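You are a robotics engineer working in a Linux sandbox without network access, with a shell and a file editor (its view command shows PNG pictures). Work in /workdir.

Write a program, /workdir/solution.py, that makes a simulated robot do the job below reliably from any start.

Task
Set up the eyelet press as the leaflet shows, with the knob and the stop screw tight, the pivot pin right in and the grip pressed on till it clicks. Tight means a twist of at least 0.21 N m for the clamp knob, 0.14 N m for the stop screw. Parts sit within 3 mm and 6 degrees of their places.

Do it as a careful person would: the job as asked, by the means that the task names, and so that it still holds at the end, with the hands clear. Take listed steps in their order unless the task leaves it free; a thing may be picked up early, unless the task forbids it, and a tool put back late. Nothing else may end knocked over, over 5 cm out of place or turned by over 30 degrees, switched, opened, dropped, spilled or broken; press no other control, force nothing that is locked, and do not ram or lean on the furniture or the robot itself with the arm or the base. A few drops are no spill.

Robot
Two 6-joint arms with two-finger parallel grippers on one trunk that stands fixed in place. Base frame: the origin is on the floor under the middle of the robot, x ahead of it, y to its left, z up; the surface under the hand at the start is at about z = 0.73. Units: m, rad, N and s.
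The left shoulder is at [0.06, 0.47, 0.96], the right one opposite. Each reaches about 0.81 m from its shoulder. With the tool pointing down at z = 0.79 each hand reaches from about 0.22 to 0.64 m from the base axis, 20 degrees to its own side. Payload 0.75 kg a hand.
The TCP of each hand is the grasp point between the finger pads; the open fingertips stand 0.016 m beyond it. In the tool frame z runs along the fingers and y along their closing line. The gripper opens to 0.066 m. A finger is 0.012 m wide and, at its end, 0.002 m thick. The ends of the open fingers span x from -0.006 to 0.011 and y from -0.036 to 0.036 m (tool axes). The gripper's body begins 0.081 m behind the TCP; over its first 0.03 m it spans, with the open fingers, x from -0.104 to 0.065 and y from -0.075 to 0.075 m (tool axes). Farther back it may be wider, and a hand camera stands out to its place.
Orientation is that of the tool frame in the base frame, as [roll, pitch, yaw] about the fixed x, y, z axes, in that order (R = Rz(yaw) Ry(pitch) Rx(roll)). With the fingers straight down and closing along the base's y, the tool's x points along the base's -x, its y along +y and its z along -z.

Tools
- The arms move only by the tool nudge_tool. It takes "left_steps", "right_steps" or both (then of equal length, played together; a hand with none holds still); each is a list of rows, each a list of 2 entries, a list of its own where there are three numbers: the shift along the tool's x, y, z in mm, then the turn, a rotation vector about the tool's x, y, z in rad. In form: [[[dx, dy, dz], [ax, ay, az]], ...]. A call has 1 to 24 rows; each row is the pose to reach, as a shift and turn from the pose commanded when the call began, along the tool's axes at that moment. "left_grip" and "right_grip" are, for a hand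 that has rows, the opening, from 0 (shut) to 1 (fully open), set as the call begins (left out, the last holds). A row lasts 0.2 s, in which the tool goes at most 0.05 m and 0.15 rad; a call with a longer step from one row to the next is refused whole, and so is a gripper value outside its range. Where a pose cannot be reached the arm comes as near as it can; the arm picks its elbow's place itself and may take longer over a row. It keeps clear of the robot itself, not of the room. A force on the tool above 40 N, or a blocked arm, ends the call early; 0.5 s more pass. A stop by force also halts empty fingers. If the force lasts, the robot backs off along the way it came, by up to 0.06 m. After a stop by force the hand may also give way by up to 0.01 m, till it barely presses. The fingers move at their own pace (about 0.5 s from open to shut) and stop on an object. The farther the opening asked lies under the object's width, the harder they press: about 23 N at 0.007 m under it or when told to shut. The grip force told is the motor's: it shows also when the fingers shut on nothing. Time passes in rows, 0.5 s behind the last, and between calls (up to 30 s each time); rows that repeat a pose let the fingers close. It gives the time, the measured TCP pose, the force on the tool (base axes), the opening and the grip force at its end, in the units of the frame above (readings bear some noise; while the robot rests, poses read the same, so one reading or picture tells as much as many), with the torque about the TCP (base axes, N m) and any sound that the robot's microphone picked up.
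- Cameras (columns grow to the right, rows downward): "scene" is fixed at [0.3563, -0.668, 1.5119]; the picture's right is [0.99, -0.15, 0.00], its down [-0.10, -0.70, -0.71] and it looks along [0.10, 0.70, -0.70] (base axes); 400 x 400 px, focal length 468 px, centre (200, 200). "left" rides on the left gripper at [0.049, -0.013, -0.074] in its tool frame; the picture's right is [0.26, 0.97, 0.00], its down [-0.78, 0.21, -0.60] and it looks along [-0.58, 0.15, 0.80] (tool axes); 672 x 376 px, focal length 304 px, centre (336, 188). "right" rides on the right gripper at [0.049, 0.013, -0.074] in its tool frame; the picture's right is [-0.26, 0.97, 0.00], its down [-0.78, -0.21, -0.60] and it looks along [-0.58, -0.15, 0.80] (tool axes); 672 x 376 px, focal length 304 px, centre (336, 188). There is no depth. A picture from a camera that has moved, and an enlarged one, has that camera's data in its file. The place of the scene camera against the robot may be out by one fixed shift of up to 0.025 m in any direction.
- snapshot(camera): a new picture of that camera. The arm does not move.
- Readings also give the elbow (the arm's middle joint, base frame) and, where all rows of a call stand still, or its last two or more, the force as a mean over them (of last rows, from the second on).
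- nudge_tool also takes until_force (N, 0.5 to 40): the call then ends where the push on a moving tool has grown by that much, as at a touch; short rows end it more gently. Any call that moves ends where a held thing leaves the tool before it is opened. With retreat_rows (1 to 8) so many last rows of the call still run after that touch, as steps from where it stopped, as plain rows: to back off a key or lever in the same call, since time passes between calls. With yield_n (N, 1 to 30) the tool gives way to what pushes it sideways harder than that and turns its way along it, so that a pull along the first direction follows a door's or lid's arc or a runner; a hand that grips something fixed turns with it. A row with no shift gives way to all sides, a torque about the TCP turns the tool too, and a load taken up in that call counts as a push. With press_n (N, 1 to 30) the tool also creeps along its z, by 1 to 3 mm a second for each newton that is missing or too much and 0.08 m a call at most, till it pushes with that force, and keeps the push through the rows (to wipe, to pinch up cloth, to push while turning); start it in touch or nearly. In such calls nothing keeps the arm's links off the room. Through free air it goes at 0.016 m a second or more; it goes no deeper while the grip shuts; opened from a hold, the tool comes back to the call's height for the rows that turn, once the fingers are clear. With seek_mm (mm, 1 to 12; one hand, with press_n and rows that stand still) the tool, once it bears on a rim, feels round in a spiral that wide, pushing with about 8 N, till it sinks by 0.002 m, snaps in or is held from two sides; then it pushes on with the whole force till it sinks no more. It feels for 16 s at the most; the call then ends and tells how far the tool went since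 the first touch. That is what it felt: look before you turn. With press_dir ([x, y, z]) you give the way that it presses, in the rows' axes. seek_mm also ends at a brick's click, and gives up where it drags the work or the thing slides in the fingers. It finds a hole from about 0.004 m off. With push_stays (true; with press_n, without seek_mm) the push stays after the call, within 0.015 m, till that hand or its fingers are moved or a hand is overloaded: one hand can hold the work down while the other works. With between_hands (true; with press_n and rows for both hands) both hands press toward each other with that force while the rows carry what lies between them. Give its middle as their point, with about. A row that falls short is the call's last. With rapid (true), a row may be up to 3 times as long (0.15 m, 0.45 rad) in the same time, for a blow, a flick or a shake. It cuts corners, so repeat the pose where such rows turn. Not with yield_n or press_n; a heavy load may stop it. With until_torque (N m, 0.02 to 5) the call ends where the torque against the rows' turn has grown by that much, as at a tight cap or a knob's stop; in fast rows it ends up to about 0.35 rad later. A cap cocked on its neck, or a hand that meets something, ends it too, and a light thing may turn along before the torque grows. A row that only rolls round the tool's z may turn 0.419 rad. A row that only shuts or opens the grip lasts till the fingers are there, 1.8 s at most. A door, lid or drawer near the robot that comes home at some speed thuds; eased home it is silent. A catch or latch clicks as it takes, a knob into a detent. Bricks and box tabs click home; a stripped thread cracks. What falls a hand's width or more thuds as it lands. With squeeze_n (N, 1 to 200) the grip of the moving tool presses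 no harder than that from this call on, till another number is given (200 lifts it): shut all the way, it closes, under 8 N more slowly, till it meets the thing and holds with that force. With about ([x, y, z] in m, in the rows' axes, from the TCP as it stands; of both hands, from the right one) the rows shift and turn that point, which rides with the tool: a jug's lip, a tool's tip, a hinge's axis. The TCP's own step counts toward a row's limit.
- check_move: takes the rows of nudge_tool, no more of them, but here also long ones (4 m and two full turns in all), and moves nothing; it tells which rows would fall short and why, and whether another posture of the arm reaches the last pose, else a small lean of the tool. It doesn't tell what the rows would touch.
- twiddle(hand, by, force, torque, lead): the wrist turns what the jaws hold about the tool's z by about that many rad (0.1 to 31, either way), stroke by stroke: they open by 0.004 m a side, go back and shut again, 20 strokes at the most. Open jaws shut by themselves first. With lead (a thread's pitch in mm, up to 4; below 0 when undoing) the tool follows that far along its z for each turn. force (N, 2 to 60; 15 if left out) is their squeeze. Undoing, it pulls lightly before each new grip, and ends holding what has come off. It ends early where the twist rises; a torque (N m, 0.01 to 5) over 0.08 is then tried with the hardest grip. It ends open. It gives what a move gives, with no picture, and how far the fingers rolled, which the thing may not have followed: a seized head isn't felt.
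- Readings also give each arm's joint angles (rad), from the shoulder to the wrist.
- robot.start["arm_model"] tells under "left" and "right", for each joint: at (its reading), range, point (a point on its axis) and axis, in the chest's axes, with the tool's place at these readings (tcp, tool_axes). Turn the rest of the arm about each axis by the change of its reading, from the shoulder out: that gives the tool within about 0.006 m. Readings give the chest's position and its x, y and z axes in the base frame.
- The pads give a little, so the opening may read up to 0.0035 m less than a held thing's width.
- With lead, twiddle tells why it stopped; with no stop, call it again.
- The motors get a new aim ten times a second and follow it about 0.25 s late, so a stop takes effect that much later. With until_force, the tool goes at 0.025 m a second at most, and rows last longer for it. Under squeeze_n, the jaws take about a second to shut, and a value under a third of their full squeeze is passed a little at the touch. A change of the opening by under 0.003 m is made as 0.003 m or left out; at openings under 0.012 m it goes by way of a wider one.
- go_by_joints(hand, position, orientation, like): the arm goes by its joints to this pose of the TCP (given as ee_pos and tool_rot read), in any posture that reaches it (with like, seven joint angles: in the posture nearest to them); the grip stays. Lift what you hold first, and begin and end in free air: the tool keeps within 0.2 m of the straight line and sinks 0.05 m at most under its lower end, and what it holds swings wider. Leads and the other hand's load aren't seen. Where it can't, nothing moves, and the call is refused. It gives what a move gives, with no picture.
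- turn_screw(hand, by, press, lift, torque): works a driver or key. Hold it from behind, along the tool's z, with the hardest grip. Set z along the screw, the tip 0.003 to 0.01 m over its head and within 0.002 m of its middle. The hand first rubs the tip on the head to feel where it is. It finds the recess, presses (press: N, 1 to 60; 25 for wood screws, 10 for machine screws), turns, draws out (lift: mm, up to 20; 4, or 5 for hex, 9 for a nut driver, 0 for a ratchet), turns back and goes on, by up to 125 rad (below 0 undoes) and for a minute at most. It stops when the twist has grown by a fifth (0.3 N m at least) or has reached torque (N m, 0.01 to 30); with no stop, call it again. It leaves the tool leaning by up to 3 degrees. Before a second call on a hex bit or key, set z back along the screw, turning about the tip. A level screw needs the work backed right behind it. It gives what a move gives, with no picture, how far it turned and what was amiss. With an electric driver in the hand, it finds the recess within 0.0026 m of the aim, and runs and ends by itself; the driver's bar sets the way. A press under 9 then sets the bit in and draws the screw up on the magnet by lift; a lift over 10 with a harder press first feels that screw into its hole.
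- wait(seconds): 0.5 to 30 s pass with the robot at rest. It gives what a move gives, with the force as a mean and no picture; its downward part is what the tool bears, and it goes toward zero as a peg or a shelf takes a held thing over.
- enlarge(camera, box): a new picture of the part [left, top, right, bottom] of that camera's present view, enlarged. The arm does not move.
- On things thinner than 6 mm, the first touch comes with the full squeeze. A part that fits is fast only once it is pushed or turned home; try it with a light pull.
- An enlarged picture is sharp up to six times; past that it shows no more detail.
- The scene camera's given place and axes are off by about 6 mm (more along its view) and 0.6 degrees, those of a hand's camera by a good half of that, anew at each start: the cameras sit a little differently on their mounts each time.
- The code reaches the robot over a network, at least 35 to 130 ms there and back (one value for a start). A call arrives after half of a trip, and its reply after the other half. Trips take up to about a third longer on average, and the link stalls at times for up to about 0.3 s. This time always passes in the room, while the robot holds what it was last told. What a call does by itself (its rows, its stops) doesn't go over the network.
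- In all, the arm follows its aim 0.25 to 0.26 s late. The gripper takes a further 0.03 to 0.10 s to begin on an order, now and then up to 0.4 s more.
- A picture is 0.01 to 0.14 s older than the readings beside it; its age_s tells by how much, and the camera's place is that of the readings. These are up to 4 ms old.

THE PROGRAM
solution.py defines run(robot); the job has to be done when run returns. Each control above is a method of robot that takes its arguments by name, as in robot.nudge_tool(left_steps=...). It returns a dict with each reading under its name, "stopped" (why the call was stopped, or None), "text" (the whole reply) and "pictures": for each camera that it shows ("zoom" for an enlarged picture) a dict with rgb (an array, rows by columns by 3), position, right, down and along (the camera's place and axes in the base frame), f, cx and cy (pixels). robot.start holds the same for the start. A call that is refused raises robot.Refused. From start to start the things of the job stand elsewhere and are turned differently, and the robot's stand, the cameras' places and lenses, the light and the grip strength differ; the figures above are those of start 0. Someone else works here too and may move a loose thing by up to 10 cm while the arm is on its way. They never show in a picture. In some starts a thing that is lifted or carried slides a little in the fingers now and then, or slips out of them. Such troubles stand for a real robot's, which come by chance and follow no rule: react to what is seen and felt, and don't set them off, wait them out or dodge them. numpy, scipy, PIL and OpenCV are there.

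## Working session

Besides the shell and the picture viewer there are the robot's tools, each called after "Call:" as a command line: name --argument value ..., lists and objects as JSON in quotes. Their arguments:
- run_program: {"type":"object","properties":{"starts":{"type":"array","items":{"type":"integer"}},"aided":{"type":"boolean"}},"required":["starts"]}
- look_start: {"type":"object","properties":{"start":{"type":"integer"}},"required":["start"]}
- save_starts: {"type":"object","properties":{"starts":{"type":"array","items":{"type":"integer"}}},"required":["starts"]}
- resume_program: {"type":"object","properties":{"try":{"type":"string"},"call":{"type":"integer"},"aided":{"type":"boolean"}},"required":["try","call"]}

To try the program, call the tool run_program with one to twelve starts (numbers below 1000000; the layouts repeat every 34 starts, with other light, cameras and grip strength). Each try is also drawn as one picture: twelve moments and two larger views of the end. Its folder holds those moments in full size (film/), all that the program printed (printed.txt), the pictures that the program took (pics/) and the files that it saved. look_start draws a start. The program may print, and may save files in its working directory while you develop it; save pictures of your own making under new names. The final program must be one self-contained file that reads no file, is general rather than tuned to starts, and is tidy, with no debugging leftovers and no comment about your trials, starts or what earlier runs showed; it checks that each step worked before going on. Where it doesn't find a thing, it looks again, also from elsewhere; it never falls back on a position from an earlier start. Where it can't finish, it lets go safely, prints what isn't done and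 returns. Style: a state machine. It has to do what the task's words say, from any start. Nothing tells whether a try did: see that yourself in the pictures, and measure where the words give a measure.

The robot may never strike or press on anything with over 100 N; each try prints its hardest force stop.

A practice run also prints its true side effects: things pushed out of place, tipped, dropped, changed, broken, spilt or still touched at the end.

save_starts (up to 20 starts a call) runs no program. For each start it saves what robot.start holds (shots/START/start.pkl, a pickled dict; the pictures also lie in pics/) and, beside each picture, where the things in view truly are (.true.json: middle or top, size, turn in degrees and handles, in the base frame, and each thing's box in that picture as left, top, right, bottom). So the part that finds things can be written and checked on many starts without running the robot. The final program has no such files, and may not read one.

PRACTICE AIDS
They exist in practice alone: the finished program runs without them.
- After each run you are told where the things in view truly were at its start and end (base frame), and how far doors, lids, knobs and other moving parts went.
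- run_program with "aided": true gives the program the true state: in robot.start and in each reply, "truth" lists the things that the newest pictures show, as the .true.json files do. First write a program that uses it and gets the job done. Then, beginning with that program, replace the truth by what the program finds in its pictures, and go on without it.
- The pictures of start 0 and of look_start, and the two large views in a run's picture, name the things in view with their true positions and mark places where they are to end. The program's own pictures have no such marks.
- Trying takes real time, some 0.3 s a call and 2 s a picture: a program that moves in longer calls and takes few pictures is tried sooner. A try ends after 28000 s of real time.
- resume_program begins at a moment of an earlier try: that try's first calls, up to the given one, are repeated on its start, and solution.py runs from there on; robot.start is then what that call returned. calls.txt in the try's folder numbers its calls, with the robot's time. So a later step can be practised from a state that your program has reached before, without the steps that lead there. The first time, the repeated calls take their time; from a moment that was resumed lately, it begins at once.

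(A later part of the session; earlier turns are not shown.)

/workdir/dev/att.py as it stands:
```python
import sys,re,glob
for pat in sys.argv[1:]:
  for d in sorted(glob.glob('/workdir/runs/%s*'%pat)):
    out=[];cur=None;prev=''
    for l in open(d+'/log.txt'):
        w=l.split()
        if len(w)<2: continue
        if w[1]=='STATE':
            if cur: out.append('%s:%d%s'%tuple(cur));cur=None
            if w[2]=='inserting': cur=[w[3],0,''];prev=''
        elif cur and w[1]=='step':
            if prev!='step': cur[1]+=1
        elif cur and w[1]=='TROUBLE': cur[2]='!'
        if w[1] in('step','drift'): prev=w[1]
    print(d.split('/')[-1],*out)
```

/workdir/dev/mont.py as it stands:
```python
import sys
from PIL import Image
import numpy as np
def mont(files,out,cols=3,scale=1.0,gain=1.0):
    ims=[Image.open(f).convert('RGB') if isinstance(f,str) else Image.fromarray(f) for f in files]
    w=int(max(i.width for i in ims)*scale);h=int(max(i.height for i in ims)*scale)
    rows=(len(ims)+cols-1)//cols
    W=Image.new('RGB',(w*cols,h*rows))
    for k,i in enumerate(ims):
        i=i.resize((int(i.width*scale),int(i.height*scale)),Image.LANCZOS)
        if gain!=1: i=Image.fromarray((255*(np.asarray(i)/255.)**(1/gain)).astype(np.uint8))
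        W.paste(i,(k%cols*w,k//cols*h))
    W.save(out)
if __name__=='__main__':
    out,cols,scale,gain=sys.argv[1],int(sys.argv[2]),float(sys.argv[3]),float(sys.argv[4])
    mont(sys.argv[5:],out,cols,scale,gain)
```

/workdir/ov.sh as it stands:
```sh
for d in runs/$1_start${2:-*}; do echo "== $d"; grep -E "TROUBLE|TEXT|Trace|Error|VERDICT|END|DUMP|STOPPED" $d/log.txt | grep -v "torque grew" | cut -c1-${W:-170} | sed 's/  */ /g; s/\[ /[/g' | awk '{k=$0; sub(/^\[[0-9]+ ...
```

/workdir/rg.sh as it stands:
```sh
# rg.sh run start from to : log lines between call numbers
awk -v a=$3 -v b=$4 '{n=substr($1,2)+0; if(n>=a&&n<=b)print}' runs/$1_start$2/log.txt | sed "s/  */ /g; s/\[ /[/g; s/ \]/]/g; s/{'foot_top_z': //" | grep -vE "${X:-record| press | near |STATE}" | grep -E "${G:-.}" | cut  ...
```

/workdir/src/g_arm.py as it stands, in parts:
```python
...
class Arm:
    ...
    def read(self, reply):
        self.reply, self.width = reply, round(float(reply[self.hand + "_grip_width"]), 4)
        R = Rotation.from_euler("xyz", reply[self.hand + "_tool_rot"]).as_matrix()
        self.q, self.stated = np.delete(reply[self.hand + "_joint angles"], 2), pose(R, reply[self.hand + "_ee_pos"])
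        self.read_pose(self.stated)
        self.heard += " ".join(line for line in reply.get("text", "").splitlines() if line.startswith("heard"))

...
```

Call:
run_program --starts '[7,13,36,39,42,50,37,44]' --aided true

```text
start 7: the program ran to its end; ended at 3018 s after 1193 calls; force stops 3, the hardest at 40 N; side effects: none; picture: runs/048_start7/film.png
truly, at the start (base frame, m): die shoe middle [0.576, -0.252, 0.735], turned 41.0 degrees; eyelet die middle [0.306, -0.028, 0.742], turned 50.0 degrees; return spring middle [0.322, 0.165, 0.743], turned -26.0 degrees; press ram middle [0.522, 0.224, 0.797], turned -56.0 degrees; press lever middle [0.368, -0.291, 0.762], turned 153.0 degrees; pivot pin middle [0.288, -0.246, 0.755], turned -82.0 degrees; clamp knob middle [0.496, 0.022, 0.744], turned 151.0 degrees; stop screw middle [0.476, 0.22, 0.753], turned -14.0 degrees; lever grip middle [0.306, -0.35, 0.759], turned -82.0 degrees; tooling rack middle [0.487, 0.166, 0.752], turned -56.0 degrees; lever rest middle [0.329, -0.301, 0.742], turned -82.0 degrees
truly, at the end (base frame, m): die shoe middle [0.457, -0.129, 0.749], turned 93.0 degrees; eyelet die middle [0.49, -0.127, 0.756], turned -54.0 degrees; return spring middle [0.489, -0.126, 0.863], turned -17.0 degrees; press ram middle [0.49, -0.127, 0.831], turned 5.0 degrees; press lever middle [0.494, -0.166, 0.894], turned 102.0 degrees; pivot pin middle [0.478, -0.083, 0.894], turned -87.0 degrees; clamp knob middle [0.429, -0.13, 0.755], turned 113.0 degrees; stop screw middle [0.491, -0.165, 0.858], turned -78.0 degrees; lever grip middle [0.502, -0.254, 0.893], turned -176.0 degrees; lower tape shell middle [0.355, 0.711, 0.74], turned -107.0 degrees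; small parts board middle [0.432, 0.441, 0.741], turned -87.0 degrees; brake ring middle [0.461, 0.418, 0.751], turned -87.0 degrees; tape spool middle [0.399, 0.793, 0.737], turned -72.0 degrees; board cover middle [0.478, -0.708, 0.743], turned 3.0 degrees; lever rest middle [0.329, -0.301, 0.742], turned -82.0 degrees
Trouble while fitting the shoe: the right arm was stopped: the held thing left the tool
Trouble while fitting the shoe: the right arm was stopped: the held thing left the tool
Trouble while fitting the grip: the grip is not in its seat
Trouble while fitting the grip: the left arm was stopped: it ended far from its aim
Trouble while fitting the grip: the grip does not go in
The press is set up.

start 13: the program ran to its end; ended at 1895 s after 685 calls; force stops 0; side effects: none; picture: runs/048_start13/film.png
truly, at the start (base frame, m): die shoe middle [0.375, 0.177, 0.735], turned 56.0 degrees; eyelet die middle [0.334, 0.284, 0.742], turned -132.0 degrees; return spring middle [0.296, 0.148, 0.743], turned -63.0 degrees; press ram middle [0.486, 0.452, 0.797], turned -93.0 degrees; press lever middle [0.474, -0.103, 0.762], turned 150.0 degrees; pivot pin middle [0.396, -0.053, 0.755], turned -85.0 degrees; clamp knob middle [0.476, 0.268, 0.744], turned 6.0 degrees; stop screw middle [0.442, 0.31, 0.741], turned 103.0 degrees; lever grip middle [0.409, -0.158, 0.759], turned -85.0 degrees; lever rest middle [0.435, -0.11, 0.742], turned -85.0 degrees; tooling rack middle [0.423, 0.428, 0.752], turned -93.0 degrees; eyelet press leaflet middle [0.68, 0.094, 0.863], turned -90.0 degrees
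truly, at the end (base frame, m): die shoe middle [0.459, 0.111, 0.749], turned -84.0 degrees; eyelet die middle [0.492, 0.114, 0.756], turned 175.0 degrees; return spring middle [0.492, 0.114, 0.863], turned -39.0 degrees; press ram middle [0.492, 0.114, 0.831], turned -179.0 degrees; press lever middle [0.495, 0.075, 0.894], turned 82.0 degrees; pivot pin middle [0.478, 0.157, 0.894], turned -85.0 degrees; clamp knob middle [0.432, 0.108, 0.755], turned -171.0 degrees; stop screw middle [0.496, 0.077, 0.858], turned -150.0 degrees; lever grip middle [0.503, -0.013, 0.893], turned 7.0 degrees; brake ring middle [0.438, 0.657, 0.751], turned -84.0 degrees; small parts board middle [0.407, 0.679, 0.741], turned -84.0 degrees; spring drum middle [0.432, 0.709, 0.746], turned -84.0 degrees; tooling rack middle [0.423, 0.428, 0.752], turned -93.0 degrees; board cover middle [0.507, -0.467, 0.743], turned 6.0 degrees
The press is set up.

start 36: the program ran to its end; ended at 2252 s after 850 calls; force stops 0; side effects: none; picture: runs/048_start36/film.png
truly, at the start (base frame, m): die shoe middle [0.395, 0.303, 0.735], turned 63.0 degrees; eyelet die middle [0.383, -0.019, 0.742], turned -58.0 degrees; return spring middle [0.363, 0.175, 0.743], turned -22.0 degrees; press ram middle [0.552, 0.246, 0.797], turned -79.0 degrees; press lever middle [0.532, -0.195, 0.762], turned 171.0 degrees; pivot pin middle [0.441, -0.177, 0.755], turned -64.0 degrees; clamp knob middle [0.624, 0.227, 0.744], turned 103.0 degrees; stop screw middle [0.509, 0.218, 0.753], turned -23.0 degrees; lever grip middle [0.49, -0.27, 0.759], turned -65.0 degrees; tooling rack middle [0.496, 0.207, 0.752], turned -79.0 degrees; lever rest middle [0.497, -0.216, 0.742],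 turned -64.0 degrees
truly, at the end (base frame, m): die shoe middle [0.553, -0.042, 0.749], turned -78.0 degrees; eyelet die middle [0.585, -0.035, 0.756], turned -132.0 degrees; return spring middle [0.585, -0.036, 0.863], turned -13.0 degrees; press ram middle [0.585, -0.036, 0.831], turned -93.0 degrees; press lever middle [0.593, -0.074, 0.894], turned 101.0 degrees; pivot pin middle [0.567, 0.006, 0.894], turned -79.0 degrees; clamp knob middle [0.526, -0.047, 0.755], turned 98.0 degrees; stop screw middle [0.592, -0.073, 0.858], turned -99.0 degrees; lever grip middle [0.609, -0.161, 0.893], turned 12.0 degrees; small parts board middle [0.45, 0.519, 0.741], turned -79.0 degrees; brake ring middle [0.482, 0.5, 0.751], turned -79.0 degrees; lower tape shell middle [0.337, 0.775, 0.74], turned -99.0 degrees
The press is set up.

start 39: the program ran to its end; ended at 3081 s after 1185 calls; force stops 0; side effects: none; picture: runs/048_start39/film.png
truly, at the start (base frame, m): die shoe middle [0.321, 0.023, 0.735], turned 86.0 degrees; eyelet die middle [0.242, 0.147, 0.742], turned 111.0 degrees; return spring middle [0.531, 0.28, 0.743], turned 86.0 degrees; press ram middle [0.379, 0.294, 0.797], turned -56.0 degrees; press lever middle [0.517, -0.09, 0.762], turned -153.0 degrees; pivot pin middle [0.433, -0.129, 0.755], turned -28.0 degrees; clamp knob middle [0.444, 0.174, 0.744], turned 97.0 degrees; stop screw middle [0.311, 0.239, 0.753], turned -109.0 degrees; lever grip middle [0.527, -0.175, 0.759], turned -28.0 degrees; tooling rack middle [0.344, 0.236, 0.752], turned -56.0 degrees; lever rest middle [0.502, -0.128, 0.742], turned -28.0 degrees
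truly, at the end (base frame, m): die shoe middle [0.509, 0.007, 0.749], turned -57.0 degrees; eyelet die middle [0.537, 0.025, 0.756], turned 60.0 degrees; return spring middle [0.537, 0.025, 0.863], turned -5.0 degrees; press ram middle [0.537, 0.025, 0.831], turned -57.0 degrees; press lever middle [0.555, -0.01, 0.894], turned 105.0 degrees; pivot pin middle [0.505, 0.057, 0.894], turned -57.0 degrees; clamp knob middle [0.486, -0.008, 0.755], turned 74.0 degrees; stop screw middle [0.557, -0.007, 0.858], turned -104.0 degrees; lever grip middle [0.6, -0.086, 0.893], turned 31.0 degrees
Trouble while fitting the knob: the knob is not where it was
Trouble while fitting the ram: the right arm was stopped: the held thing left the tool
Trouble while fitting the lever: the lever has slipped out
Trouble while fitting the pin: the pin does not go in
The press is set up.

start 42: the program ran to its end; ended at 2583 s after 957 calls; force stops 0; side effects: none; picture: runs/048_start42/film.png
truly, at the start (base frame, m): die shoe middle [0.341, -0.14, 0.735], turned 31.0 degrees; eyelet die middle [0.367, 0.142, 0.742], turned -7.0 degrees; return spring middle [0.271, 0.296, 0.743], turned -27.0 degrees; press lever middle [0.62, -0.186, 0.762], turned 150.0 degrees; pivot pin middle [0.542, -0.138, 0.755], turned -85.0 degrees; clamp knob middle [0.466, 0.166, 0.744], turned 113.0 degrees; stop screw middle [0.417, 0.395, 0.746], turned 93.0 degrees; lever grip middle [0.555, -0.242, 0.759], turned -85.0 degrees; lever rest middle [0.581, -0.194, 0.742], turned -85.0 degrees; tooling rack middle [0.43, 0.31, 0.752], turned -90.0 degrees
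truly, at the end (base frame, m): die shoe middle [0.455, 0.017, 0.749], turned -83.0 degrees; eyelet die middle [0.488, 0.021, 0.756], turned -78.0 degrees; return spring middle [0.488, 0.021, 0.863], turned -27.0 degrees; press ram middle [0.488, 0.021, 0.831], turned -132.0 degrees; press lever middle [0.494, -0.018, 0.894], turned 110.0 degrees; pivot pin middle [0.474, 0.064, 0.894], turned -83.0 degrees; clamp knob middle [0.429, 0.014, 0.755], turned 160.0 degrees; stop screw middle [0.493, -0.017, 0.858], turned 123.0 degrees; lever grip middle [0.505, -0.106, 0.893], turned 9.0 degrees; brake ring middle [0.424, 0.562, 0.751], turned -83.0 degrees; small parts board middle [0.393, 0.584, 0.741], turned -83.0 degrees; board cover middle [0.515, -0.56, 0.743], turned 7.0 degrees; lower tape shell middle [0.299, 0.848, 0.74], turned -103.0 degrees
Trouble while fitting the lever: the lever lies otherwise than was thought
Trouble while fitting the lever: the right arm cannot follow a line
Trouble while fitting the lever: the right arm cannot follow a line
Trouble while fitting the lever: the right arm was stopped: the held thing left the tool
Trouble while fitting the lever: the right arm was stopped: the held thing left the tool
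The press is set up.

start 50: the program ran to its end; ended at 1989 s after 721 calls; force stops 0; side effects: none; picture: runs/048_start50/film.png
truly, at the start (base frame, m): die shoe middle [0.262, 0.138, 0.735], turned -110.0 degrees; eyelet die middle [0.489, 0.12, 0.742], turned 151.0 degrees; return spring middle [0.279, 0.376, 0.74], turned 98.0 degrees; press ram middle [0.449, 0.462, 0.797], turned -81.0 degrees; press lever middle [0.509, -0.101, 0.762], turned 160.0 degrees; pivot pin middle [0.424, -0.067, 0.755], turned -75.0 degrees; clamp knob middle [0.484, 0.314, 0.744], turned 178.0 degrees; stop screw middle [0.366, 0.412, 0.753], turned -170.0 degrees; lever grip middle [0.454, -0.167, 0.759], turned -75.0 degrees; lever rest middle [0.472, -0.116, 0.742], turned -75.0 degrees; tooling rack middle [0.393, 0.424, 0.752], turned -81.0 degrees
truly, at the end (base frame, m): die shoe middle [0.372, 0.103, 0.749], turned -85.0 degrees; eyelet die middle [0.404, 0.106, 0.756], turned -66.0 degrees; return spring middle [0.405, 0.107, 0.863], turned 159.0 degrees; press ram middle [0.404, 0.107, 0.831], turned -155.0 degrees; press lever middle [0.408, 0.067, 0.894], turned 94.0 degrees; pivot pin middle [0.39, 0.149, 0.894], turned -84.0 degrees; clamp knob middle [0.345, 0.1, 0.755], turned 174.0 degrees; stop screw middle [0.408, 0.069, 0.858], turned -150.0 degrees; lever grip middle [0.418, -0.021, 0.893], turned 9.0 degrees; rewind button middle [0.291, 0.643, 0.747], turned -84.0 degrees; brake ring middle [0.349, 0.649, 0.751], turned -84.0 degrees; small parts board middle [0.318, 0.671, 0.741], turned -84.0 degrees; board cover middle [0.421, -0.475, 0.743], turned 6.0 degrees; tooling rack middle [0.393, 0.424, 0.752],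 turned -81.0 degrees
The press is set up.

start 37: the program ran to its end; ended at 2035 s after 737 calls; force stops 0; side effects: none; picture: runs/048_start37/film.png
truly, at the start (base frame, m): die shoe middle [0.293, 0.047, 0.735], turned 74.0 degrees; eyelet die middle [0.379, 0.384, 0.742], turned -167.0 degrees; return spring middle [0.451, 0.212, 0.74], turned -2.0 degrees; press ram middle [0.56, 0.315, 0.797], turned -92.0 degrees; press lever middle [0.333, -0.15, 0.762], turned 144.0 degrees; pivot pin middle [0.26, -0.094, 0.755], turned -91.0 degrees; clamp knob middle [0.502, 0.147, 0.744], turned -78.0 degrees; stop screw middle [0.42, 0.174, 0.741], turned 53.0 degrees; lever grip middle [0.262, -0.199, 0.759], turned -91.0 degrees; lever rest middle [0.293, -0.154, 0.742], turned -91.0 degrees; tooling rack middle [0.497, 0.289, 0.752], turned -92.0 degrees
truly, at the end (base frame, m): die shoe middle [0.429, 0.009, 0.749], turned -94.0 degrees; eyelet die middle [0.461, 0.007, 0.756], turned 17.0 degrees; return spring middle [0.462, 0.006, 0.863], turned -71.0 degrees; press ram middle [0.462, 0.007, 0.831], turned -128.0 degrees; press lever middle [0.457, -0.033, 0.894], turned 87.0 degrees; pivot pin middle [0.455, 0.051, 0.894], turned -94.0 degrees; clamp knob middle [0.402, 0.01, 0.755], turned 166.0 degrees; stop screw middle [0.459, -0.031, 0.858], turned -179.0 degrees; lever grip middle [0.45, -0.121, 0.893], turned -2.0 degrees; board cover middle [0.381, -0.57, 0.743], turned -4.0 degrees; small parts board middle [0.472, 0.577, 0.741], turned -94.0 degrees
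Trouble while fitting the die: the left arm was stopped: the held thing left the tool
Trouble while fitting the die: the die is not made out in the fingers
The press is set up.

start 44: the program ran to its end; ended at 2097 s after 725 calls; force stops 0; side effects: none; picture: runs/048_start44/film.png
truly, at the start (base frame, m): die shoe middle [0.314, 0.106, 0.735], turned 19.0 degrees; return spring middle [0.383, 0.087, 0.74], turned -170.0 degrees; press ram middle [0.248, 0.441, 0.797], turned -64.0 degrees; press lever middle [0.433, -0.032, 0.762], turned -164.0 degrees; pivot pin middle [0.343, -0.054, 0.755], turned -39.0 degrees; clamp knob middle [0.424, 0.315, 0.744], turned 55.0 degrees; stop screw middle [0.333, 0.271, 0.741], turned -144.0 degrees; lever grip middle [0.427, -0.117, 0.759], turned -39.0 degrees; lever rest middle [0.411, -0.066, 0.742], turned -39.0 degrees; eyelet press leaflet middle [0.607, 0.394, 0.863], turned -54.0 degrees; tooling rack middle [0.204, 0.389, 0.752], turned -64.0 degrees
truly, at the end (base frame, m): die shoe middle [0.403, 0.154, 0.749], turned -58.0 degrees; eyelet die middle [0.431, 0.171, 0.756], turned -26.0 degrees; return spring middle [0.431, 0.172, 0.863], turned -8.0 degrees; press ram middle [0.431, 0.171, 0.831], turned -119.0 degrees; press lever middle [0.449, 0.137, 0.894], turned -57.0 degrees; pivot pin middle [0.399, 0.203, 0.894], turned -57.0 degrees; clamp knob middle [0.381, 0.139, 0.755], turned -169.0 degrees; stop screw middle [0.452, 0.14, 0.858], turned -128.0 degrees; lever grip middle [0.494, 0.06, 0.893], turned 31.0 degrees; tooling rack middle [0.204, 0.389, 0.752], turned -64.0 degrees
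The press is set up.
```

```bash
cd /workdir; W=125 bash ov.sh 048; python dev/att.py 048; ls runs/048_start7
```

```text
== runs/048_start13
[72] DUMP sur real 96 robot 64
[649] TEXT ['heard: snap']
[685] VERDICT shoe [-4 4 0] die [-4 4 0] knob [-4 3 0] screw [-3 4 0] spring [-3 4 0] ram [-3 4 0] lever [-4 3 
[685] END t 1741.9 {'shoe': 0.5, 'die': 0.25, 'knob': 0.25, 'screw': 0.25, 'spring': 0.25, 'ram': 0.25, 'lever': 0.5, 'grip':
[685] DUMP end real 1232 robot 1144
== runs/048_start36
[81] DUMP sur real 109 robot 72
[812] TEXT ['heard: snap']
[850] VERDICT shoe [3 -4 -1] die [3 -3 -1] knob [3 -3 -1] screw [3 -4 -1] spring [3 -4 -1] ram [3 -4 -1] lever [4 -4 -
[850] END t 2195.8 {'shoe': 0.5, 'die': 0.25, 'knob': 0.5, 'screw': 0.5, 'spring': 0.25, 'ram': 0.5, 'lever': 1.0, 'grip': 0.
[850] DUMP end real 1397 robot 1291
== runs/048_start37
[74] DUMP sur real 105 robot 68
[122] STOPPED nudge_tool stopped in row 11 (left hand): the held thing left the tool; the commanded pose is now the measured 
[122] TEXT ['heard: thud']
[123] TROUBLE the left arm was stopped: the held thing left the tool 
[152] TROUBLE the die is not made out in the fingers 
[700] TEXT ['heard: snap']
[737] VERDICT shoe [0 2 0] die [-1 2 0] knob [0 1 0] screw [0 2 0] spring [0 1 0] ram [0 2 0] lever [-2 1 0] pin [-1 2 
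[737] END t 1973.3 {'shoe': 0.25, 'die': 2.75, 'knob': 0.25, 'screw': 0.25, 'spring': 0.25, 'ram': 0.25, 'lever': 0.5, 'grip'
[737] DUMP end real 1323 robot 1231
== runs/048_start39
[81] DUMP sur real 120 robot 75
[235] TROUBLE the knob is not where it was 
[695] STOPPED nudge_tool stopped in row 6 (right hand): the held thing left the tool; the commanded pose is now the measured 
[696] TROUBLE the right arm was stopped: the held thing left the tool 
[814] STOPPED nudge_tool stopped in row 9 (right hand): the held thing left the tool; the commanded pose is now the measured 
[815] TROUBLE the lever has slipped out 
[965] TROUBLE the pin does not go in 
[1144] TEXT ['heard: snap']
[1185] VERDICT shoe [-1 1 -1] die [-1 1 0] knob [-1 1 -1] screw [-1 1 0] spring [0 1 0] ram [0 1 0] lever [-4 0 0] pi
[1185] END t 3013.7 {'shoe': 0.75, 'die': 0.5, 'knob': 1.5, 'screw': 0.5, 'spring': 0.5, 'ram': 1.75, 'lever': 3.0, 'pin': 1,
[1185] DUMP end real 1924 robot 1732
== runs/048_start42
[81] DUMP sur real 127 robot 77
[648] TROUBLE the lever lies otherwise than was thought 
[679] TROUBLE the right arm cannot follow a line 
   (x2)
[759] STOPPED nudge_tool stopped in row 9 (right hand): the held thing left the tool; the commanded pose is now the measured 
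[760] TROUBLE the right arm was stopped: the held thing left the tool 
[798] STOPPED nudge_tool stopped in row 13 (right hand): the held thing left the tool; the commanded pose is now the measured
[798] TEXT ['heard: thud']
[799] TROUBLE the right arm was stopped: the held thing left the tool 
[921] TEXT ['heard: snap']
[957] VERDICT shoe [-8 -2 -1] die [-8 -2 -1] knob [-7 -1 -1] screw [-7 -2 -1] spring [-8 -2 -1] ram [-8 -2 -1] lever [-7 -3 -
[957] END t 2457.0 {'shoe': 0.25, 'die': 0.25, 'knob': 0.5, 'screw': 0.5, 'spring': 0.5, 'ram': 0.25, 'lever': 7.5, 'grip': 0
[957] DUMP end real 1679 robot 1535
== runs/048_start44
[78] DUMP sur real 117 robot 73
[686] TEXT ['heard: snap']
[725] VERDICT shoe [-1 0 -1] die [-1 -1 0] knob [0 -1 -1] screw [0 -1 0] spring [0 0 -1] ram [0 -1 -1] lever [-4 -1 -
[725] END t 2031.0 {'shoe': 0.25, 'die': 0.5, 'knob': 0.5, 'screw': 0.25, 'spring': 0.25, 'ram': 0.25, 'lever': 1.0, 'grip': 
[725] DUMP end real 1369 robot 1234
== runs/048_start50
[90] DUMP sur real 124 robot 80
[686] TEXT ['heard: snap']
[721] VERDICT shoe [1 0 0] die [0 0 0] knob [1 0 0] screw [1 0 0] spring [1 1 0] ram [0 1 0] lever [0 -1 0] pin [0 0 0] gri
[721] END t 1867.9 {'shoe': 0.5, 'die': 0.25, 'knob': 0.25, 'screw': 0.25, 'spring': 0.25, 'ram': 0.25, 'lever': 0.75, 'grip'
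[721] DUMP end real 1219 robot 1118
== runs/048_start7
[105] DUMP sur real 163 robot 106
[123] STOPPED nudge_tool stopped in row 5 (right hand): the held thing left the tool; the commanded pose is now the measured 
[123] TEXT ['heard: thud']
[124] TROUBLE the right arm was stopped: the held thing left the tool 
[212] STOPPED nudge_tool stopped in row 6 (right hand): the held thing left the tool; the commanded pose is now the measured 
[213] TROUBLE the right arm was stopped: the held thing left the tool 
[903] STOPPED nudge_tool stopped in row 4 (right hand): the force on the tool passed its limit at 40 N (the readings are from
   (x2)
[907] STOPPED nudge_tool stopped in row 5 (right hand): the force on the tool passed its limit at 40 N (the readings are from
[913] TEXT ['heard: thud']
[929] TROUBLE the grip is not in its seat 
[964] TROUBLE the left arm was stopped: it ended far from its aim 
[1083] TROUBLE the grip does not go in 
[1129] TEXT ['heard: snap']
[1193] VERDICT shoe [-9 1 0] die [-9 1 0] knob [-10 1 0] screw [-10 1 0] spring [-10 2 0] ram [-9 1 0] leve
[1193] END t 3018.1 {'shoe': 2.75, 'die': 0.25, 'knob': 0.5, 'screw': 0.5, 'spring': 0.25, 'ram': 0.5, 'lever': 0.75, 'grip':
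[1193] DUMP end real 1860 robot 1690
048_start13 shoe:1 die:2 knob:1 screw:1 spring:1 ram:1 lever:3 pin:1 grip:1
048_start36 shoe:1 die:5 knob:1 screw:1 spring:1 ram:1 lever:2 pin:1 grip:1
048_start37 shoe:1 die:0! die:0! die:1 knob:1 screw:1 spring:1 ram:1 lever:1 pin:5 grip:1
048_start39 shoe:2 die:1 knob:1 screw:1 spring:1 ram:0! ram:1 lever:1 pin:10! lever:1 pin:1 grip:1
048_start42 shoe:1 die:1 knob:1 screw:1 spring:2 ram:1 lever:1! lever:2! lever:0! lever:0! lever:1 pin:1 grip:1
048_start44 shoe:1 die:1 knob:1 screw:1 spring:1 ram:1 lever:1 pin:1 grip:1
048_start50 shoe:6 die:1 knob:1 screw:1 spring:1 ram:1 lever:1 pin:1 grip:1
048_start7 shoe:0! shoe:1 die:1 knob:1 screw:1 spring:1 ram:1 lever:3 pin:1 grip:4 grip:0! grip:10! grip:1
calls.txt
dbg
film
film.png
log.txt
moves.pkl
pics
printed.txt
solution.py
state_end.pkl
state_sur.pkl
```

```bash
cd /workdir; X="record| press |STATE" W=130 bash rg.sh 048 7 868 915
```

```text
[870] near left lever 0.723 202 [1.25 0.65 -2.32] [1.82 1.44 0.86]
[870] near left grip 0.523 375 [-1.1 2.32 0.14] [1.83 1.52 0.86]
[870] drift [0.02 0.39 -1.3] off [1.18 -0. 1.07]
[874] step 28.8 0 36.4 [2.72 -0.09 0.19]
[875] step 28.8 4 36.4 [3.09 -0.1 0.24]
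[877] inspect grip 0.766 256 [0.12 0.01 0.07] [0. -0.4 -0.03] 20.9
[877] near right lever 0.507 131 [-1.99 -2.04 2.48] [0.16 1.11 1.25]
[877] near right grip 0.731 256 [0.01 0.05 -0.06] [0.17 0.73 0.94]
[877] drift [-1.68 -0.59 0.71] off [5.67 -0. -1.9]
[879] near left lever 0.722 201 [3.46 1.06 -1.9] [1.83 1.43 0.86]
[879] near left grip 0.565 374 [-1.32 2.7 0.28] [1.86 1.52 0.86]
[879] drift [0.42 2.16 -0.1] off [3.62 -0. -1.08]
[881] step 28.8 0 38.2 [3.23 -0.11 0.18]
[882] step 28.8 4 38.2 [3.68 -0.12 0.1]
[884] inspect grip 0.791 258 [0.2 -0. 0.] [0.01 -0.55 -0.03] 20.9
[884] near right lever 0.458 122 [-2.3 -0.81 2.4] [0.16 1.16 1.43]
[884] near right grip 0.756 258 [0. 0.04 -0.05] [0.17 0.71 0.95]
[884] drift [-2.07 0.17 1.05] off [6.38 -0. -0.85]
[886] near left lever 0.715 195 [5.02 1.44 -1.25] [1.84 1.44 0.86]
[886] near left grip 0.614 365 [-1.24 2.99 -0.01] [1.82 1.47 0.83]
[886] drift [1.61 2.52 0.93] off [2.74 -0. -0.73]
[890] step 28.8 0 38.9 [3.41 -0.12 -0.04]
[891] step 28.8 4 38.5 [2.92 -0.11 -0.29]
[893] inspect grip 0.772 258 [0.44 -0.18 -0.17] [-0.17 -0.24 1.15] 20.5
[893] near right lever 0.411 124 [-1.53 -0.53 -0.58] [0.18 1.26 1.4]
[893] near right grip 0.736 258 [0.01 0.03 -0.04] [0.17 0.7 0.95]
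[893] drift [-1.48 -0.47 -0.49] off [6.03 -0. 1.69]
[895] near left lever 0.552 209 [0.93 -1.08 1.65] [1.91 1.52 0.89]
[895] near left grip 0.66 378 [-1.28 2.94 -0.41] [1.8 1.45 0.81]
[895] drift [-0.42 -1.62 3.35] off [4.99 -0. -2.15]
[899] step 28.8 0 29.7 [-0.65 0.03 0.66]
[900] step 22.6 0 22.8 [-0.95 0.03 -0.22]
[901] step 16.5 0 16.7 [-1.13 0.03 -0.54]
[902] step 0 4 10.4 [-1.08 0.04 0.34]
[903] STOPPED nudge_tool stopped in row 4 (right hand): the force on the tool passed its limit at 40 N (the readings are from afte
[904] step 0 8 10.6 [-1.31 0.05 0.11]
[905] STOPPED nudge_tool stopped in row 4 (right hand): the force on the tool passed its limit at 40 N (the readings are from afte
[906] step 0 11 10.4 [-1.2 0.04 0.19]
[907] STOPPED nudge_tool stopped in row 5 (right hand): the force on the tool passed its limit at 40 N (the readings are from afte
[908] step 0 14 9.96 [-1.16 0.04 -0.08]
[913] MOVED grip by [-57.49 28.31 -159.] tilt 88 89 since 912
[913] TEXT ['heard: thud']
```

```bash
cd /workdir; X="record| press " W=130 bash rg.sh 048 7 835 869; ls runs/048_start7/dbg | awk -F_ '$1>=866 && $1<=896' | tr '\n' ' '
```

```text
[836] seated pin 0.758 315 [-0.46 -0.33 0.16] [0.05 -0.92 1.31] 0.386
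[836] TRUE pin [-18.65 45.23 163.41] yaw -89 tilt 91 
[836] STATE releasing lever
[840] MOVED lever by [0.94 -1.06 -10.] tilt 83 91 since 839
[841] STATE choosing lever
[841] STATE checking lever
[845] seated lever 0.824 759 [-0.04 -0.18 0.01] [-1.09 -0.06 -1.98] 0.938
[845] TRUE lever [-9.47 -38.44 163.42] yaw 87 tilt 91 
[845] STATE choosing lever
[845] STATE checking pin
[848] seated pin 0.755 334 [-0.64 0.31 0.01] [0.01 -0.2 0.09] 0.517
[848] TRUE pin [-18.69 45.26 163.45] yaw -87 tilt 90 
[848] STATE choosing pin
[848] STATE fetching grip
[848] PLAN grip r c0.5+0.2 t10 | r c0.1+0.2 t11
[855] at part [0.24 -0.48 0.88]
[856] gripped grip 20.9 33.2
[858] inspect grip 0.746 360 [0.61 0.02 -1.01] [-0.05 1.02 0.33] 20.9
[858] STATE choosing grip
[858] STATE fetching grip
[858] PLAN grip r c0.1+0.0 t10
[858] STATE inserting grip
[863] inspect grip 0.719 360 [-0. 0.08 -0.03] [0.03 0.13 -0.16] 20.9
[865] inspect grip 0.786 255 [0.69 0.08 -0.97] [-0.01 1.28 0.09] 20.9
[865] near right lever 0.284 136 [-0.05 -0.74 -1.21] [0.24 1.86 1.69]
[865] near right grip 0.754 255 [0. 0.02 -0.03] [0.16 0.72 0.95]
[865] drift [-0. -0. 0.] off [1.14 -0. -0.24]
0870_241_near_lever.jpg 0870_242_near_grip.jpg 0877_243_held_grip.jpg 0877_244_near_lever.jpg 0877_245_near_grip.jpg 0879_246_near_lever.jpg 0879_247_near_grip.jpg 0884_248_held_grip.jpg 0884_249_near_lever.jpg 0884_250_near_grip.jpg 0886_251_near_lever.jpg 0886_252_near_grip.jpg 0893_253_held_grip.jpg 0893_254_near_lever.jpg 0893_255_near_grip.jpg 0895_256_near_lever.jpg 0895_257_near_grip.jpg 
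```

```bash
cd /workdir; rm -f pics/m*.png; d=runs/048_start7/dbg; python dev/mont.py pics/m1.png 2 1 1 $d/0865_*near_lever.jpg $d/0870_241_near_lever.jpg $d/0870_242_near_grip.jpg $d/0877_244_near_lever.jpg $d/0886_251_near_lever.jpg $d/0895_256_near_lever.jpg
```

```text
(no output)
```

View /workdir/pics/m1.png

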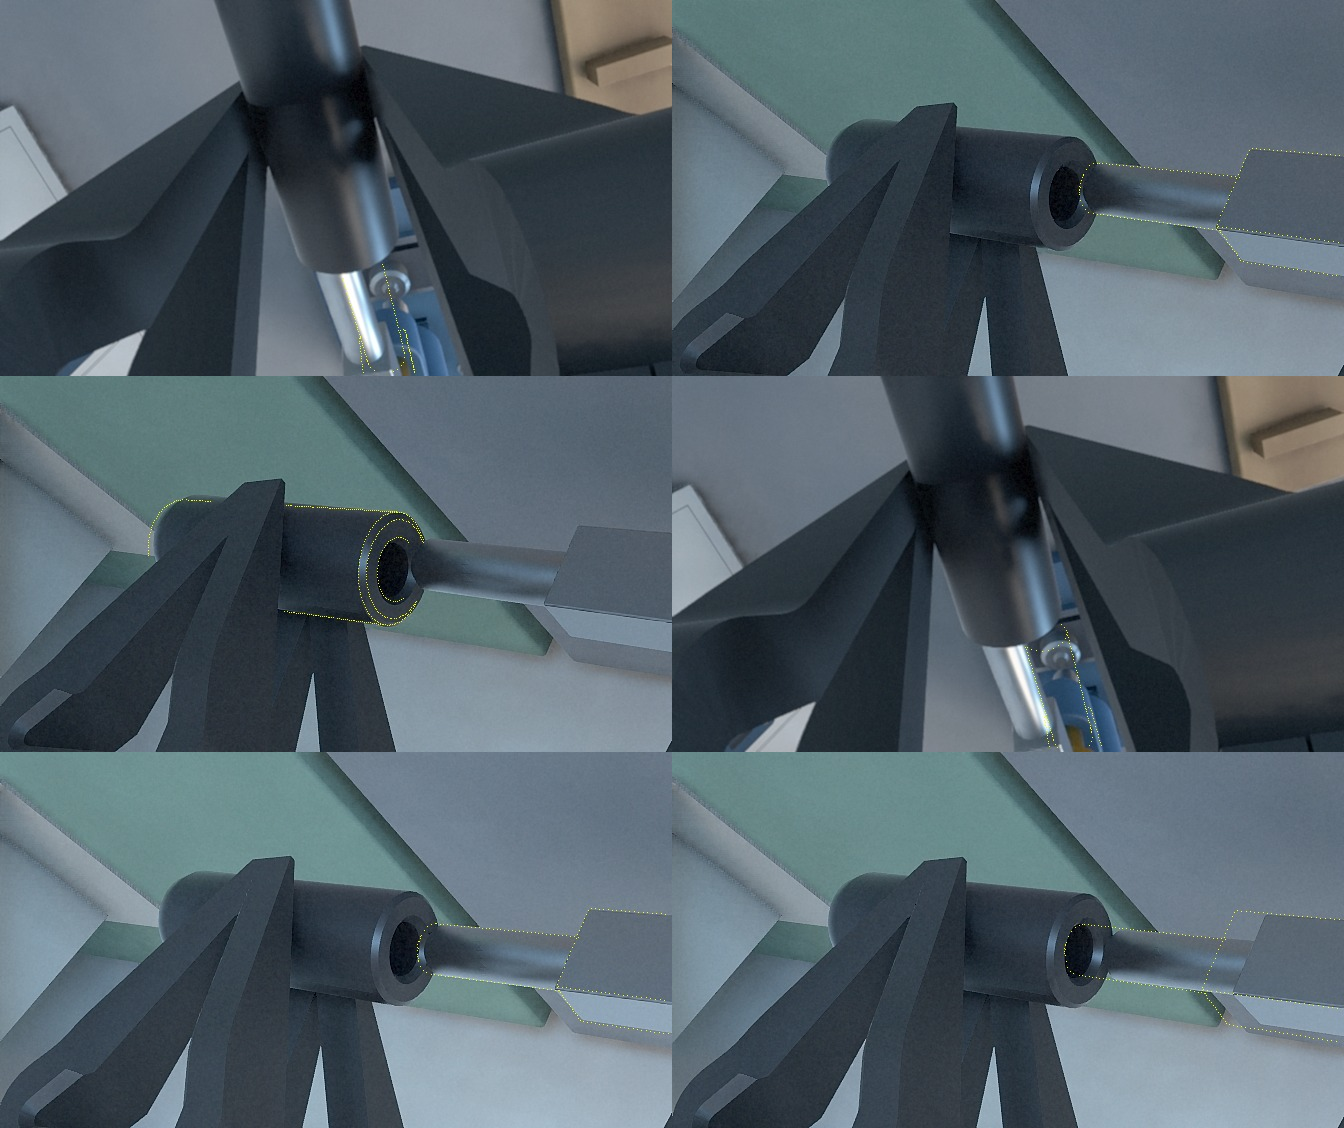

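```bash
cd /workdir; cat > dev/verd.py <<'E'
import sys,glob,re,numpy as np
for run in sys.argv[1:]:
  for f in sorted(glob.glob('/workdir/runs/%s_start*/log.txt'%run)):
    L=[l for l in open(f) if 'VERDICT' in l]
    if not L or 'set up' not in open(f[:-7]+'printed.txt').read(): continue
    d={n:np.array(v.split(),float) for n,v in re.findall(r'(\w+) \[([-\d ]+)\]',L[0])}
    ref=np.median([d[n] for n in('screw','ram','spring','knob','pin')],axis=0)
    S=[l for l in open(f) if 'seated lever' in l]
    print(f.split('/')[-2],*['%s %s'%(n,(v-ref).astype(int)) for n,v in d.items() if n in('lever','grip') or abs(v-ref).max()>1.5],'seen yaw',[re.findall(r'\[([-\d. ]+)\]',l)[-1].split()[-1] for l in S])
E
python dev/verd.py 044 045 046 047 048; grep -n "def lever_shape" -A22 src/c_models.py; grep -n "def ram_shape" -A8 src/c_models.py; grep -n '"ram"' src/c_models.py
```

```text
047_start16 lever [-2 -2  0] grip [-4 -1 -1] seen yaw ['-1.94', '-0.86', '-1.67', '-1.21']
047_start40 lever [ 0 -1  0] grip [ 0  0 -1] seen yaw ['-0.57', '-0.7', '-1.45', '-1.14']
047_start45 die [-2  0  0] lever [-1 -1  0] pin [-2  0  0] grip [-1  0 -1] seen yaw ['-2.17', '-1.37', '-2.46', '-0.61']
047_start8 lever [-2  0  0] grip [-5  1 -1] seen yaw ['-2.22', '-1.84', '-1.55', '-1.32', '-0.81', '-1.68']
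048_start13 lever [-1 -1  0] grip [-1  0 -1] seen yaw ['-0.43', '-1.2', '-0.43', '-2.24', '-0.65']
048_start36 lever [1 0 0] grip [ 0  0 -1] seen yaw ['-1.92', '-0.31', '-1.63', '-1.']
048_start37 lever [-2 -1  0] grip [-2 -1 -1] seen yaw ['-0.81', '-1.11', '-2.53', '-1.19']
048_start39 lever [-3 -1  0] grip [-7  0 -1] seen yaw ['-4.16', '-1.53', '-3.01', '-2.72']
048_start42 lever [ 0 -1  0] grip [ 0 -1 -1] seen yaw ['-0.93', '-0.26', '-0.72', '-0.59']
048_start44 lever [-4  0  0] grip [-8  0 -1] seen yaw ['-3.85', '-1.82', '-1.84', '-2.']
048_start50 lever [-1 -1  0] grip [ 0 -1 -1] seen yaw ['-0.42', '0.18', '-0.81', '-0.28']
048_start7 lever [ 3 -1  0] grip [ 6  0 -1] seen yaw ['-1.98', '2.7', '1.36', '3.49', '0.85', '0.53', '1.12', '1.81', '-0.28', '0.35']
163:def lever_shape():
164-    """Origin in the eye; z runs to the tang, y along the eye, x up."""
165-    s = Shape(0.8)
166-    h, w, shoulder, tang, end = V(7.64), V(6.05), V(138.18), V(4.72), V(172.9)
167-    s.prism([(shoulder, -h), (shoulder, h)] + arc(0, 0, h, 90, 270, 12), -w, w, ALONG_Y)
168-    profile = [(tang, shoulder), (tang, V(170.8)), (V(2.11), end)]
169-    s.lathe([(tang + 1, shoulder)] + profile + [(0, end)], n=24)
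170-    s.rod(profile)
171-    eye = V(4.68)
172-    for side in (1, -1):
173-        s.hole(eye, w, pose(rot(EX * side * 90 * DEG)))
174-    return s.done()
175-
176-
177-def shoe_shape():
178-    """Origin under the die's hole; x is the way it slides in."""
179-    s = Shape(0.8)
180-    w, nose, cut, top = V(14.88), V(19.93), V(2.82), V(9.53)
181-    tail = nose - 106
182-    s.prism([(tail, -w), (nose - cut, -w), (nose, cut - w), (nose, w - cut), (nose - cut, w), (tail, w)], 0, top)
183-    s.hole(V(6.38), top)
184-    s.hole(V(3.63), top, at(V(-60.02), 0))
185-    return s.done()
144:def ram_shape():
145-    shaft, r, chin = V(6.94), 13.0, V(99.97)
146-    return turned_shape([(V(3.00), 0), (shaft, V(7.94)), (shaft, chin)], [(r, chin), (r, V(108.27)), (V(11.48), 110)],
147-                        step=1).done()
148-
149-
150-def pin_shape():
151-    shaft, boss, r, collar, chin, top = V(3.89), V(6.03), V(8.90), V(28.96), V(32.03), 47.0
152-    return turned_shape([(V(1.65), 0), (shaft, V(1.98)), (shaft, collar)], [(boss, collar), (boss, chin)],
225:          "knob": knob_shape(), "screw": screw_shape(), "spring": spring_shape(), "ram": ram_shape(),
```

```bash
cd /workdir; for d in runs/04[78]_start*; do awk '/inserting grip/{f=1} f&&/near .* lever/{printf "%s:%s ", substr($3,1,1),$5} /releasing grip/{f=0}' $d/log.txt | cut -c1-200; echo; done; G="cradle|step|STATE|PLAN|MOVED|gauge" W=100 bash rg.sh 048 39 845 905
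```

```text
r:0.747 l:0.734 



r:0.728 

r:0.786 l:0.773 


r:0.75 l:0.76 

r:0.748 

r:0.763 l:0.76 

r:0.734 l:0.653 

r:0.776 

r:0.688 

r:0.775 l:0.705 

r:0.793 

r:0.284 l:0.723 r:0.507 l:0.722 r:0.458 l:0.715 r:0.411 l:0.552 r:0.579 r:0.225 l:0.745 r:0.205 l:0.721 r:0.211 l:0.714 r:0.231 l:0.735 r:0.156 l:0.73 r:0.23 l:0.732 r:0.208 l:0.738 r:0.222 l:0.724 r:

[852] PLAN lever r c4.8+0.0 t90
[867] gauge 0.875 200 [0.04 -0.06 -1.66] [0.77 0.76 0.74 0.71 0.71 0.69 0.88 0.87 0.76 0.64 0.64 0.6
[871] step 19.5 0 19.7 [-0.4 -0.03 -0.2]
[872] step 12.3 0 12.5 [0.03 -0.19 -1.14]
[873] step 5.17 0 5.99 [0.27 0.19 1.11]
[874] step -2 0 -0.162 [0.55 0.34 2.01]
[875] cradle [-3.69 0.23 1.72]
[877] cradle [-10.07 0.67 -1.06]
[879] cradle [0.12 1.05 -0.14]
[879] PLAN pin l c0.4+0.0 t32
[890] step 24.5 0 29.3 [-0. 0.26 -6.64]
[891] step 24.5 4 29.3 [-0. 0.09 -6.81]
[892] step 24.5 7 29.2 [-0. -0.02 -6.91]
[898] step 24.5 0 29.7 [-0. -0.82 -4.94]
[899] step 24.5 4 29.5 [-0. -1.13 -5.35]
[900] step 24.5 7 29.1 [-0. -1.11 -5.55]
```

```bash
cd /workdir; X="record| press |STATE" W=110 bash rg.sh 048 39 874 900;  G="step|drift" W=70 bash rg.sh 048 39 901 935; ls runs/048_start39/dbg | awk -F_ '$1>=874 && $1<=896' | tr '\n' ' '
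```

```text
[874] step -2 0 -0.162 [0.55 0.34 2.01]
[875] inspect lever 0.748 240 [-0.45 0.03 0.08] [-0.08 -3.09 -0.1] 15.4
[875] cradle [-3.69 0.23 1.72]
[877] inspect lever 0.756 264 [-1.99 0.26 -1.69] [-0.4 -5.12 -0.65] 15.4
[877] cradle [-10.07 0.67 -1.06]
[879] inspect lever 0.74 239 [0.07 0.02 -0.15] [0.08 0.68 0.14] 15.4
[879] cradle [0.12 1.05 -0.14]
[879] PLAN pin l c0.4+0.0 t32
[884] inspect pin 0.761 260 [0.28 0.07 -0.34] [-0.1 0.01 -0.53] 16.3
[886] inspect pin 0.722 255 [-0. -0.08 -0.08] [0.04 0.06 0.23] 16.3
[886] near left pin 0.681 314 [0.02 -0.01 0.01] [1.05 0.33 0.79]
[886] drift [0.11 0.05 0.18] off [-0. -3.35 1.33]
[890] step 24.5 0 29.3 [-0. 0.26 -6.64]
[891] step 24.5 4 29.3 [-0. 0.09 -6.81]
[892] step 24.5 7 29.2 [-0. -0.02 -6.91]
[894] inspect pin 0.719 248 [0.14 0.06 -0.12] [-0.05 -0.02 -0.29] 16.3
[894] near left pin 0.667 285 [0. -0.02 0.01] [1.06 0.34 0.84]
[894] drift [0.06 0.18 0.03] off [-0. 0.57 -13.27]
[898] step 24.5 0 29.7 [-0. -0.82 -4.94]
[899] step 24.5 4 29.5 [-0. -1.13 -5.35]
[900] step 24.5 7 29.1 [-0. -1.11 -5.55]
[902] drift [0. -0.06 0.12] off [-0. -2.53 -7.82]
[906] step 24.5 0 29.1 [-0. -2.04 -4.45]
[907] step 24.5 4 28.9 [-0. -2.19 -4.6]
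[908] step 24.5 7 28.9 [-0. -2.37 -4.65]
[910] drift [-0.04 -0.31 0.13] off [-0. -4.35 -9.18]
[914] step 24.5 0 28.9 [-0. -2.46 -5.69]
[915] step 24.5 4 28.8 [-0. -2.65 -5.87]
[916] step 24.5 7 28.7 [-0. -2.61 -5.92]
[918] drift [0.03 -0.02 0.07] off [-0. -5.54 -10.44]
[922] step 24.5 0 28.9 [-0. -1.27 -4.83]
[923] step 24.5 4 28.9 [-0. -1.61 -5.52]
[924] step 24.5 7 28.9 [-0. -1.59 -5.59]
[926] drift [0.03 -0.07 0.13] off [-0. -3.64 -8.21]
[930] step 24.5 0 29.3 [-0. -0.42 -5.61]
[931] step 24.5 4 29.1 [-0. -0.64 -6.18]
[932] step 24.5 7 29.2 [-0. -0.73 -6.22]
[934] drift [-0.04 0.06 0.05] off [-0. -2.43 -11.29]
0875_183_held_lever.jpg 0877_184_held_lever.jpg 0879_185_held_lever.jpg 0884_186_held_pin.jpg 0886_187_held_pin.jpg 0886_188_near_press.jpg 0886_189_near_pin.jpg 0894_190_held_pin.jpg 0894_191_near_press.jpg 0894_192_near_pin.jpg 
```

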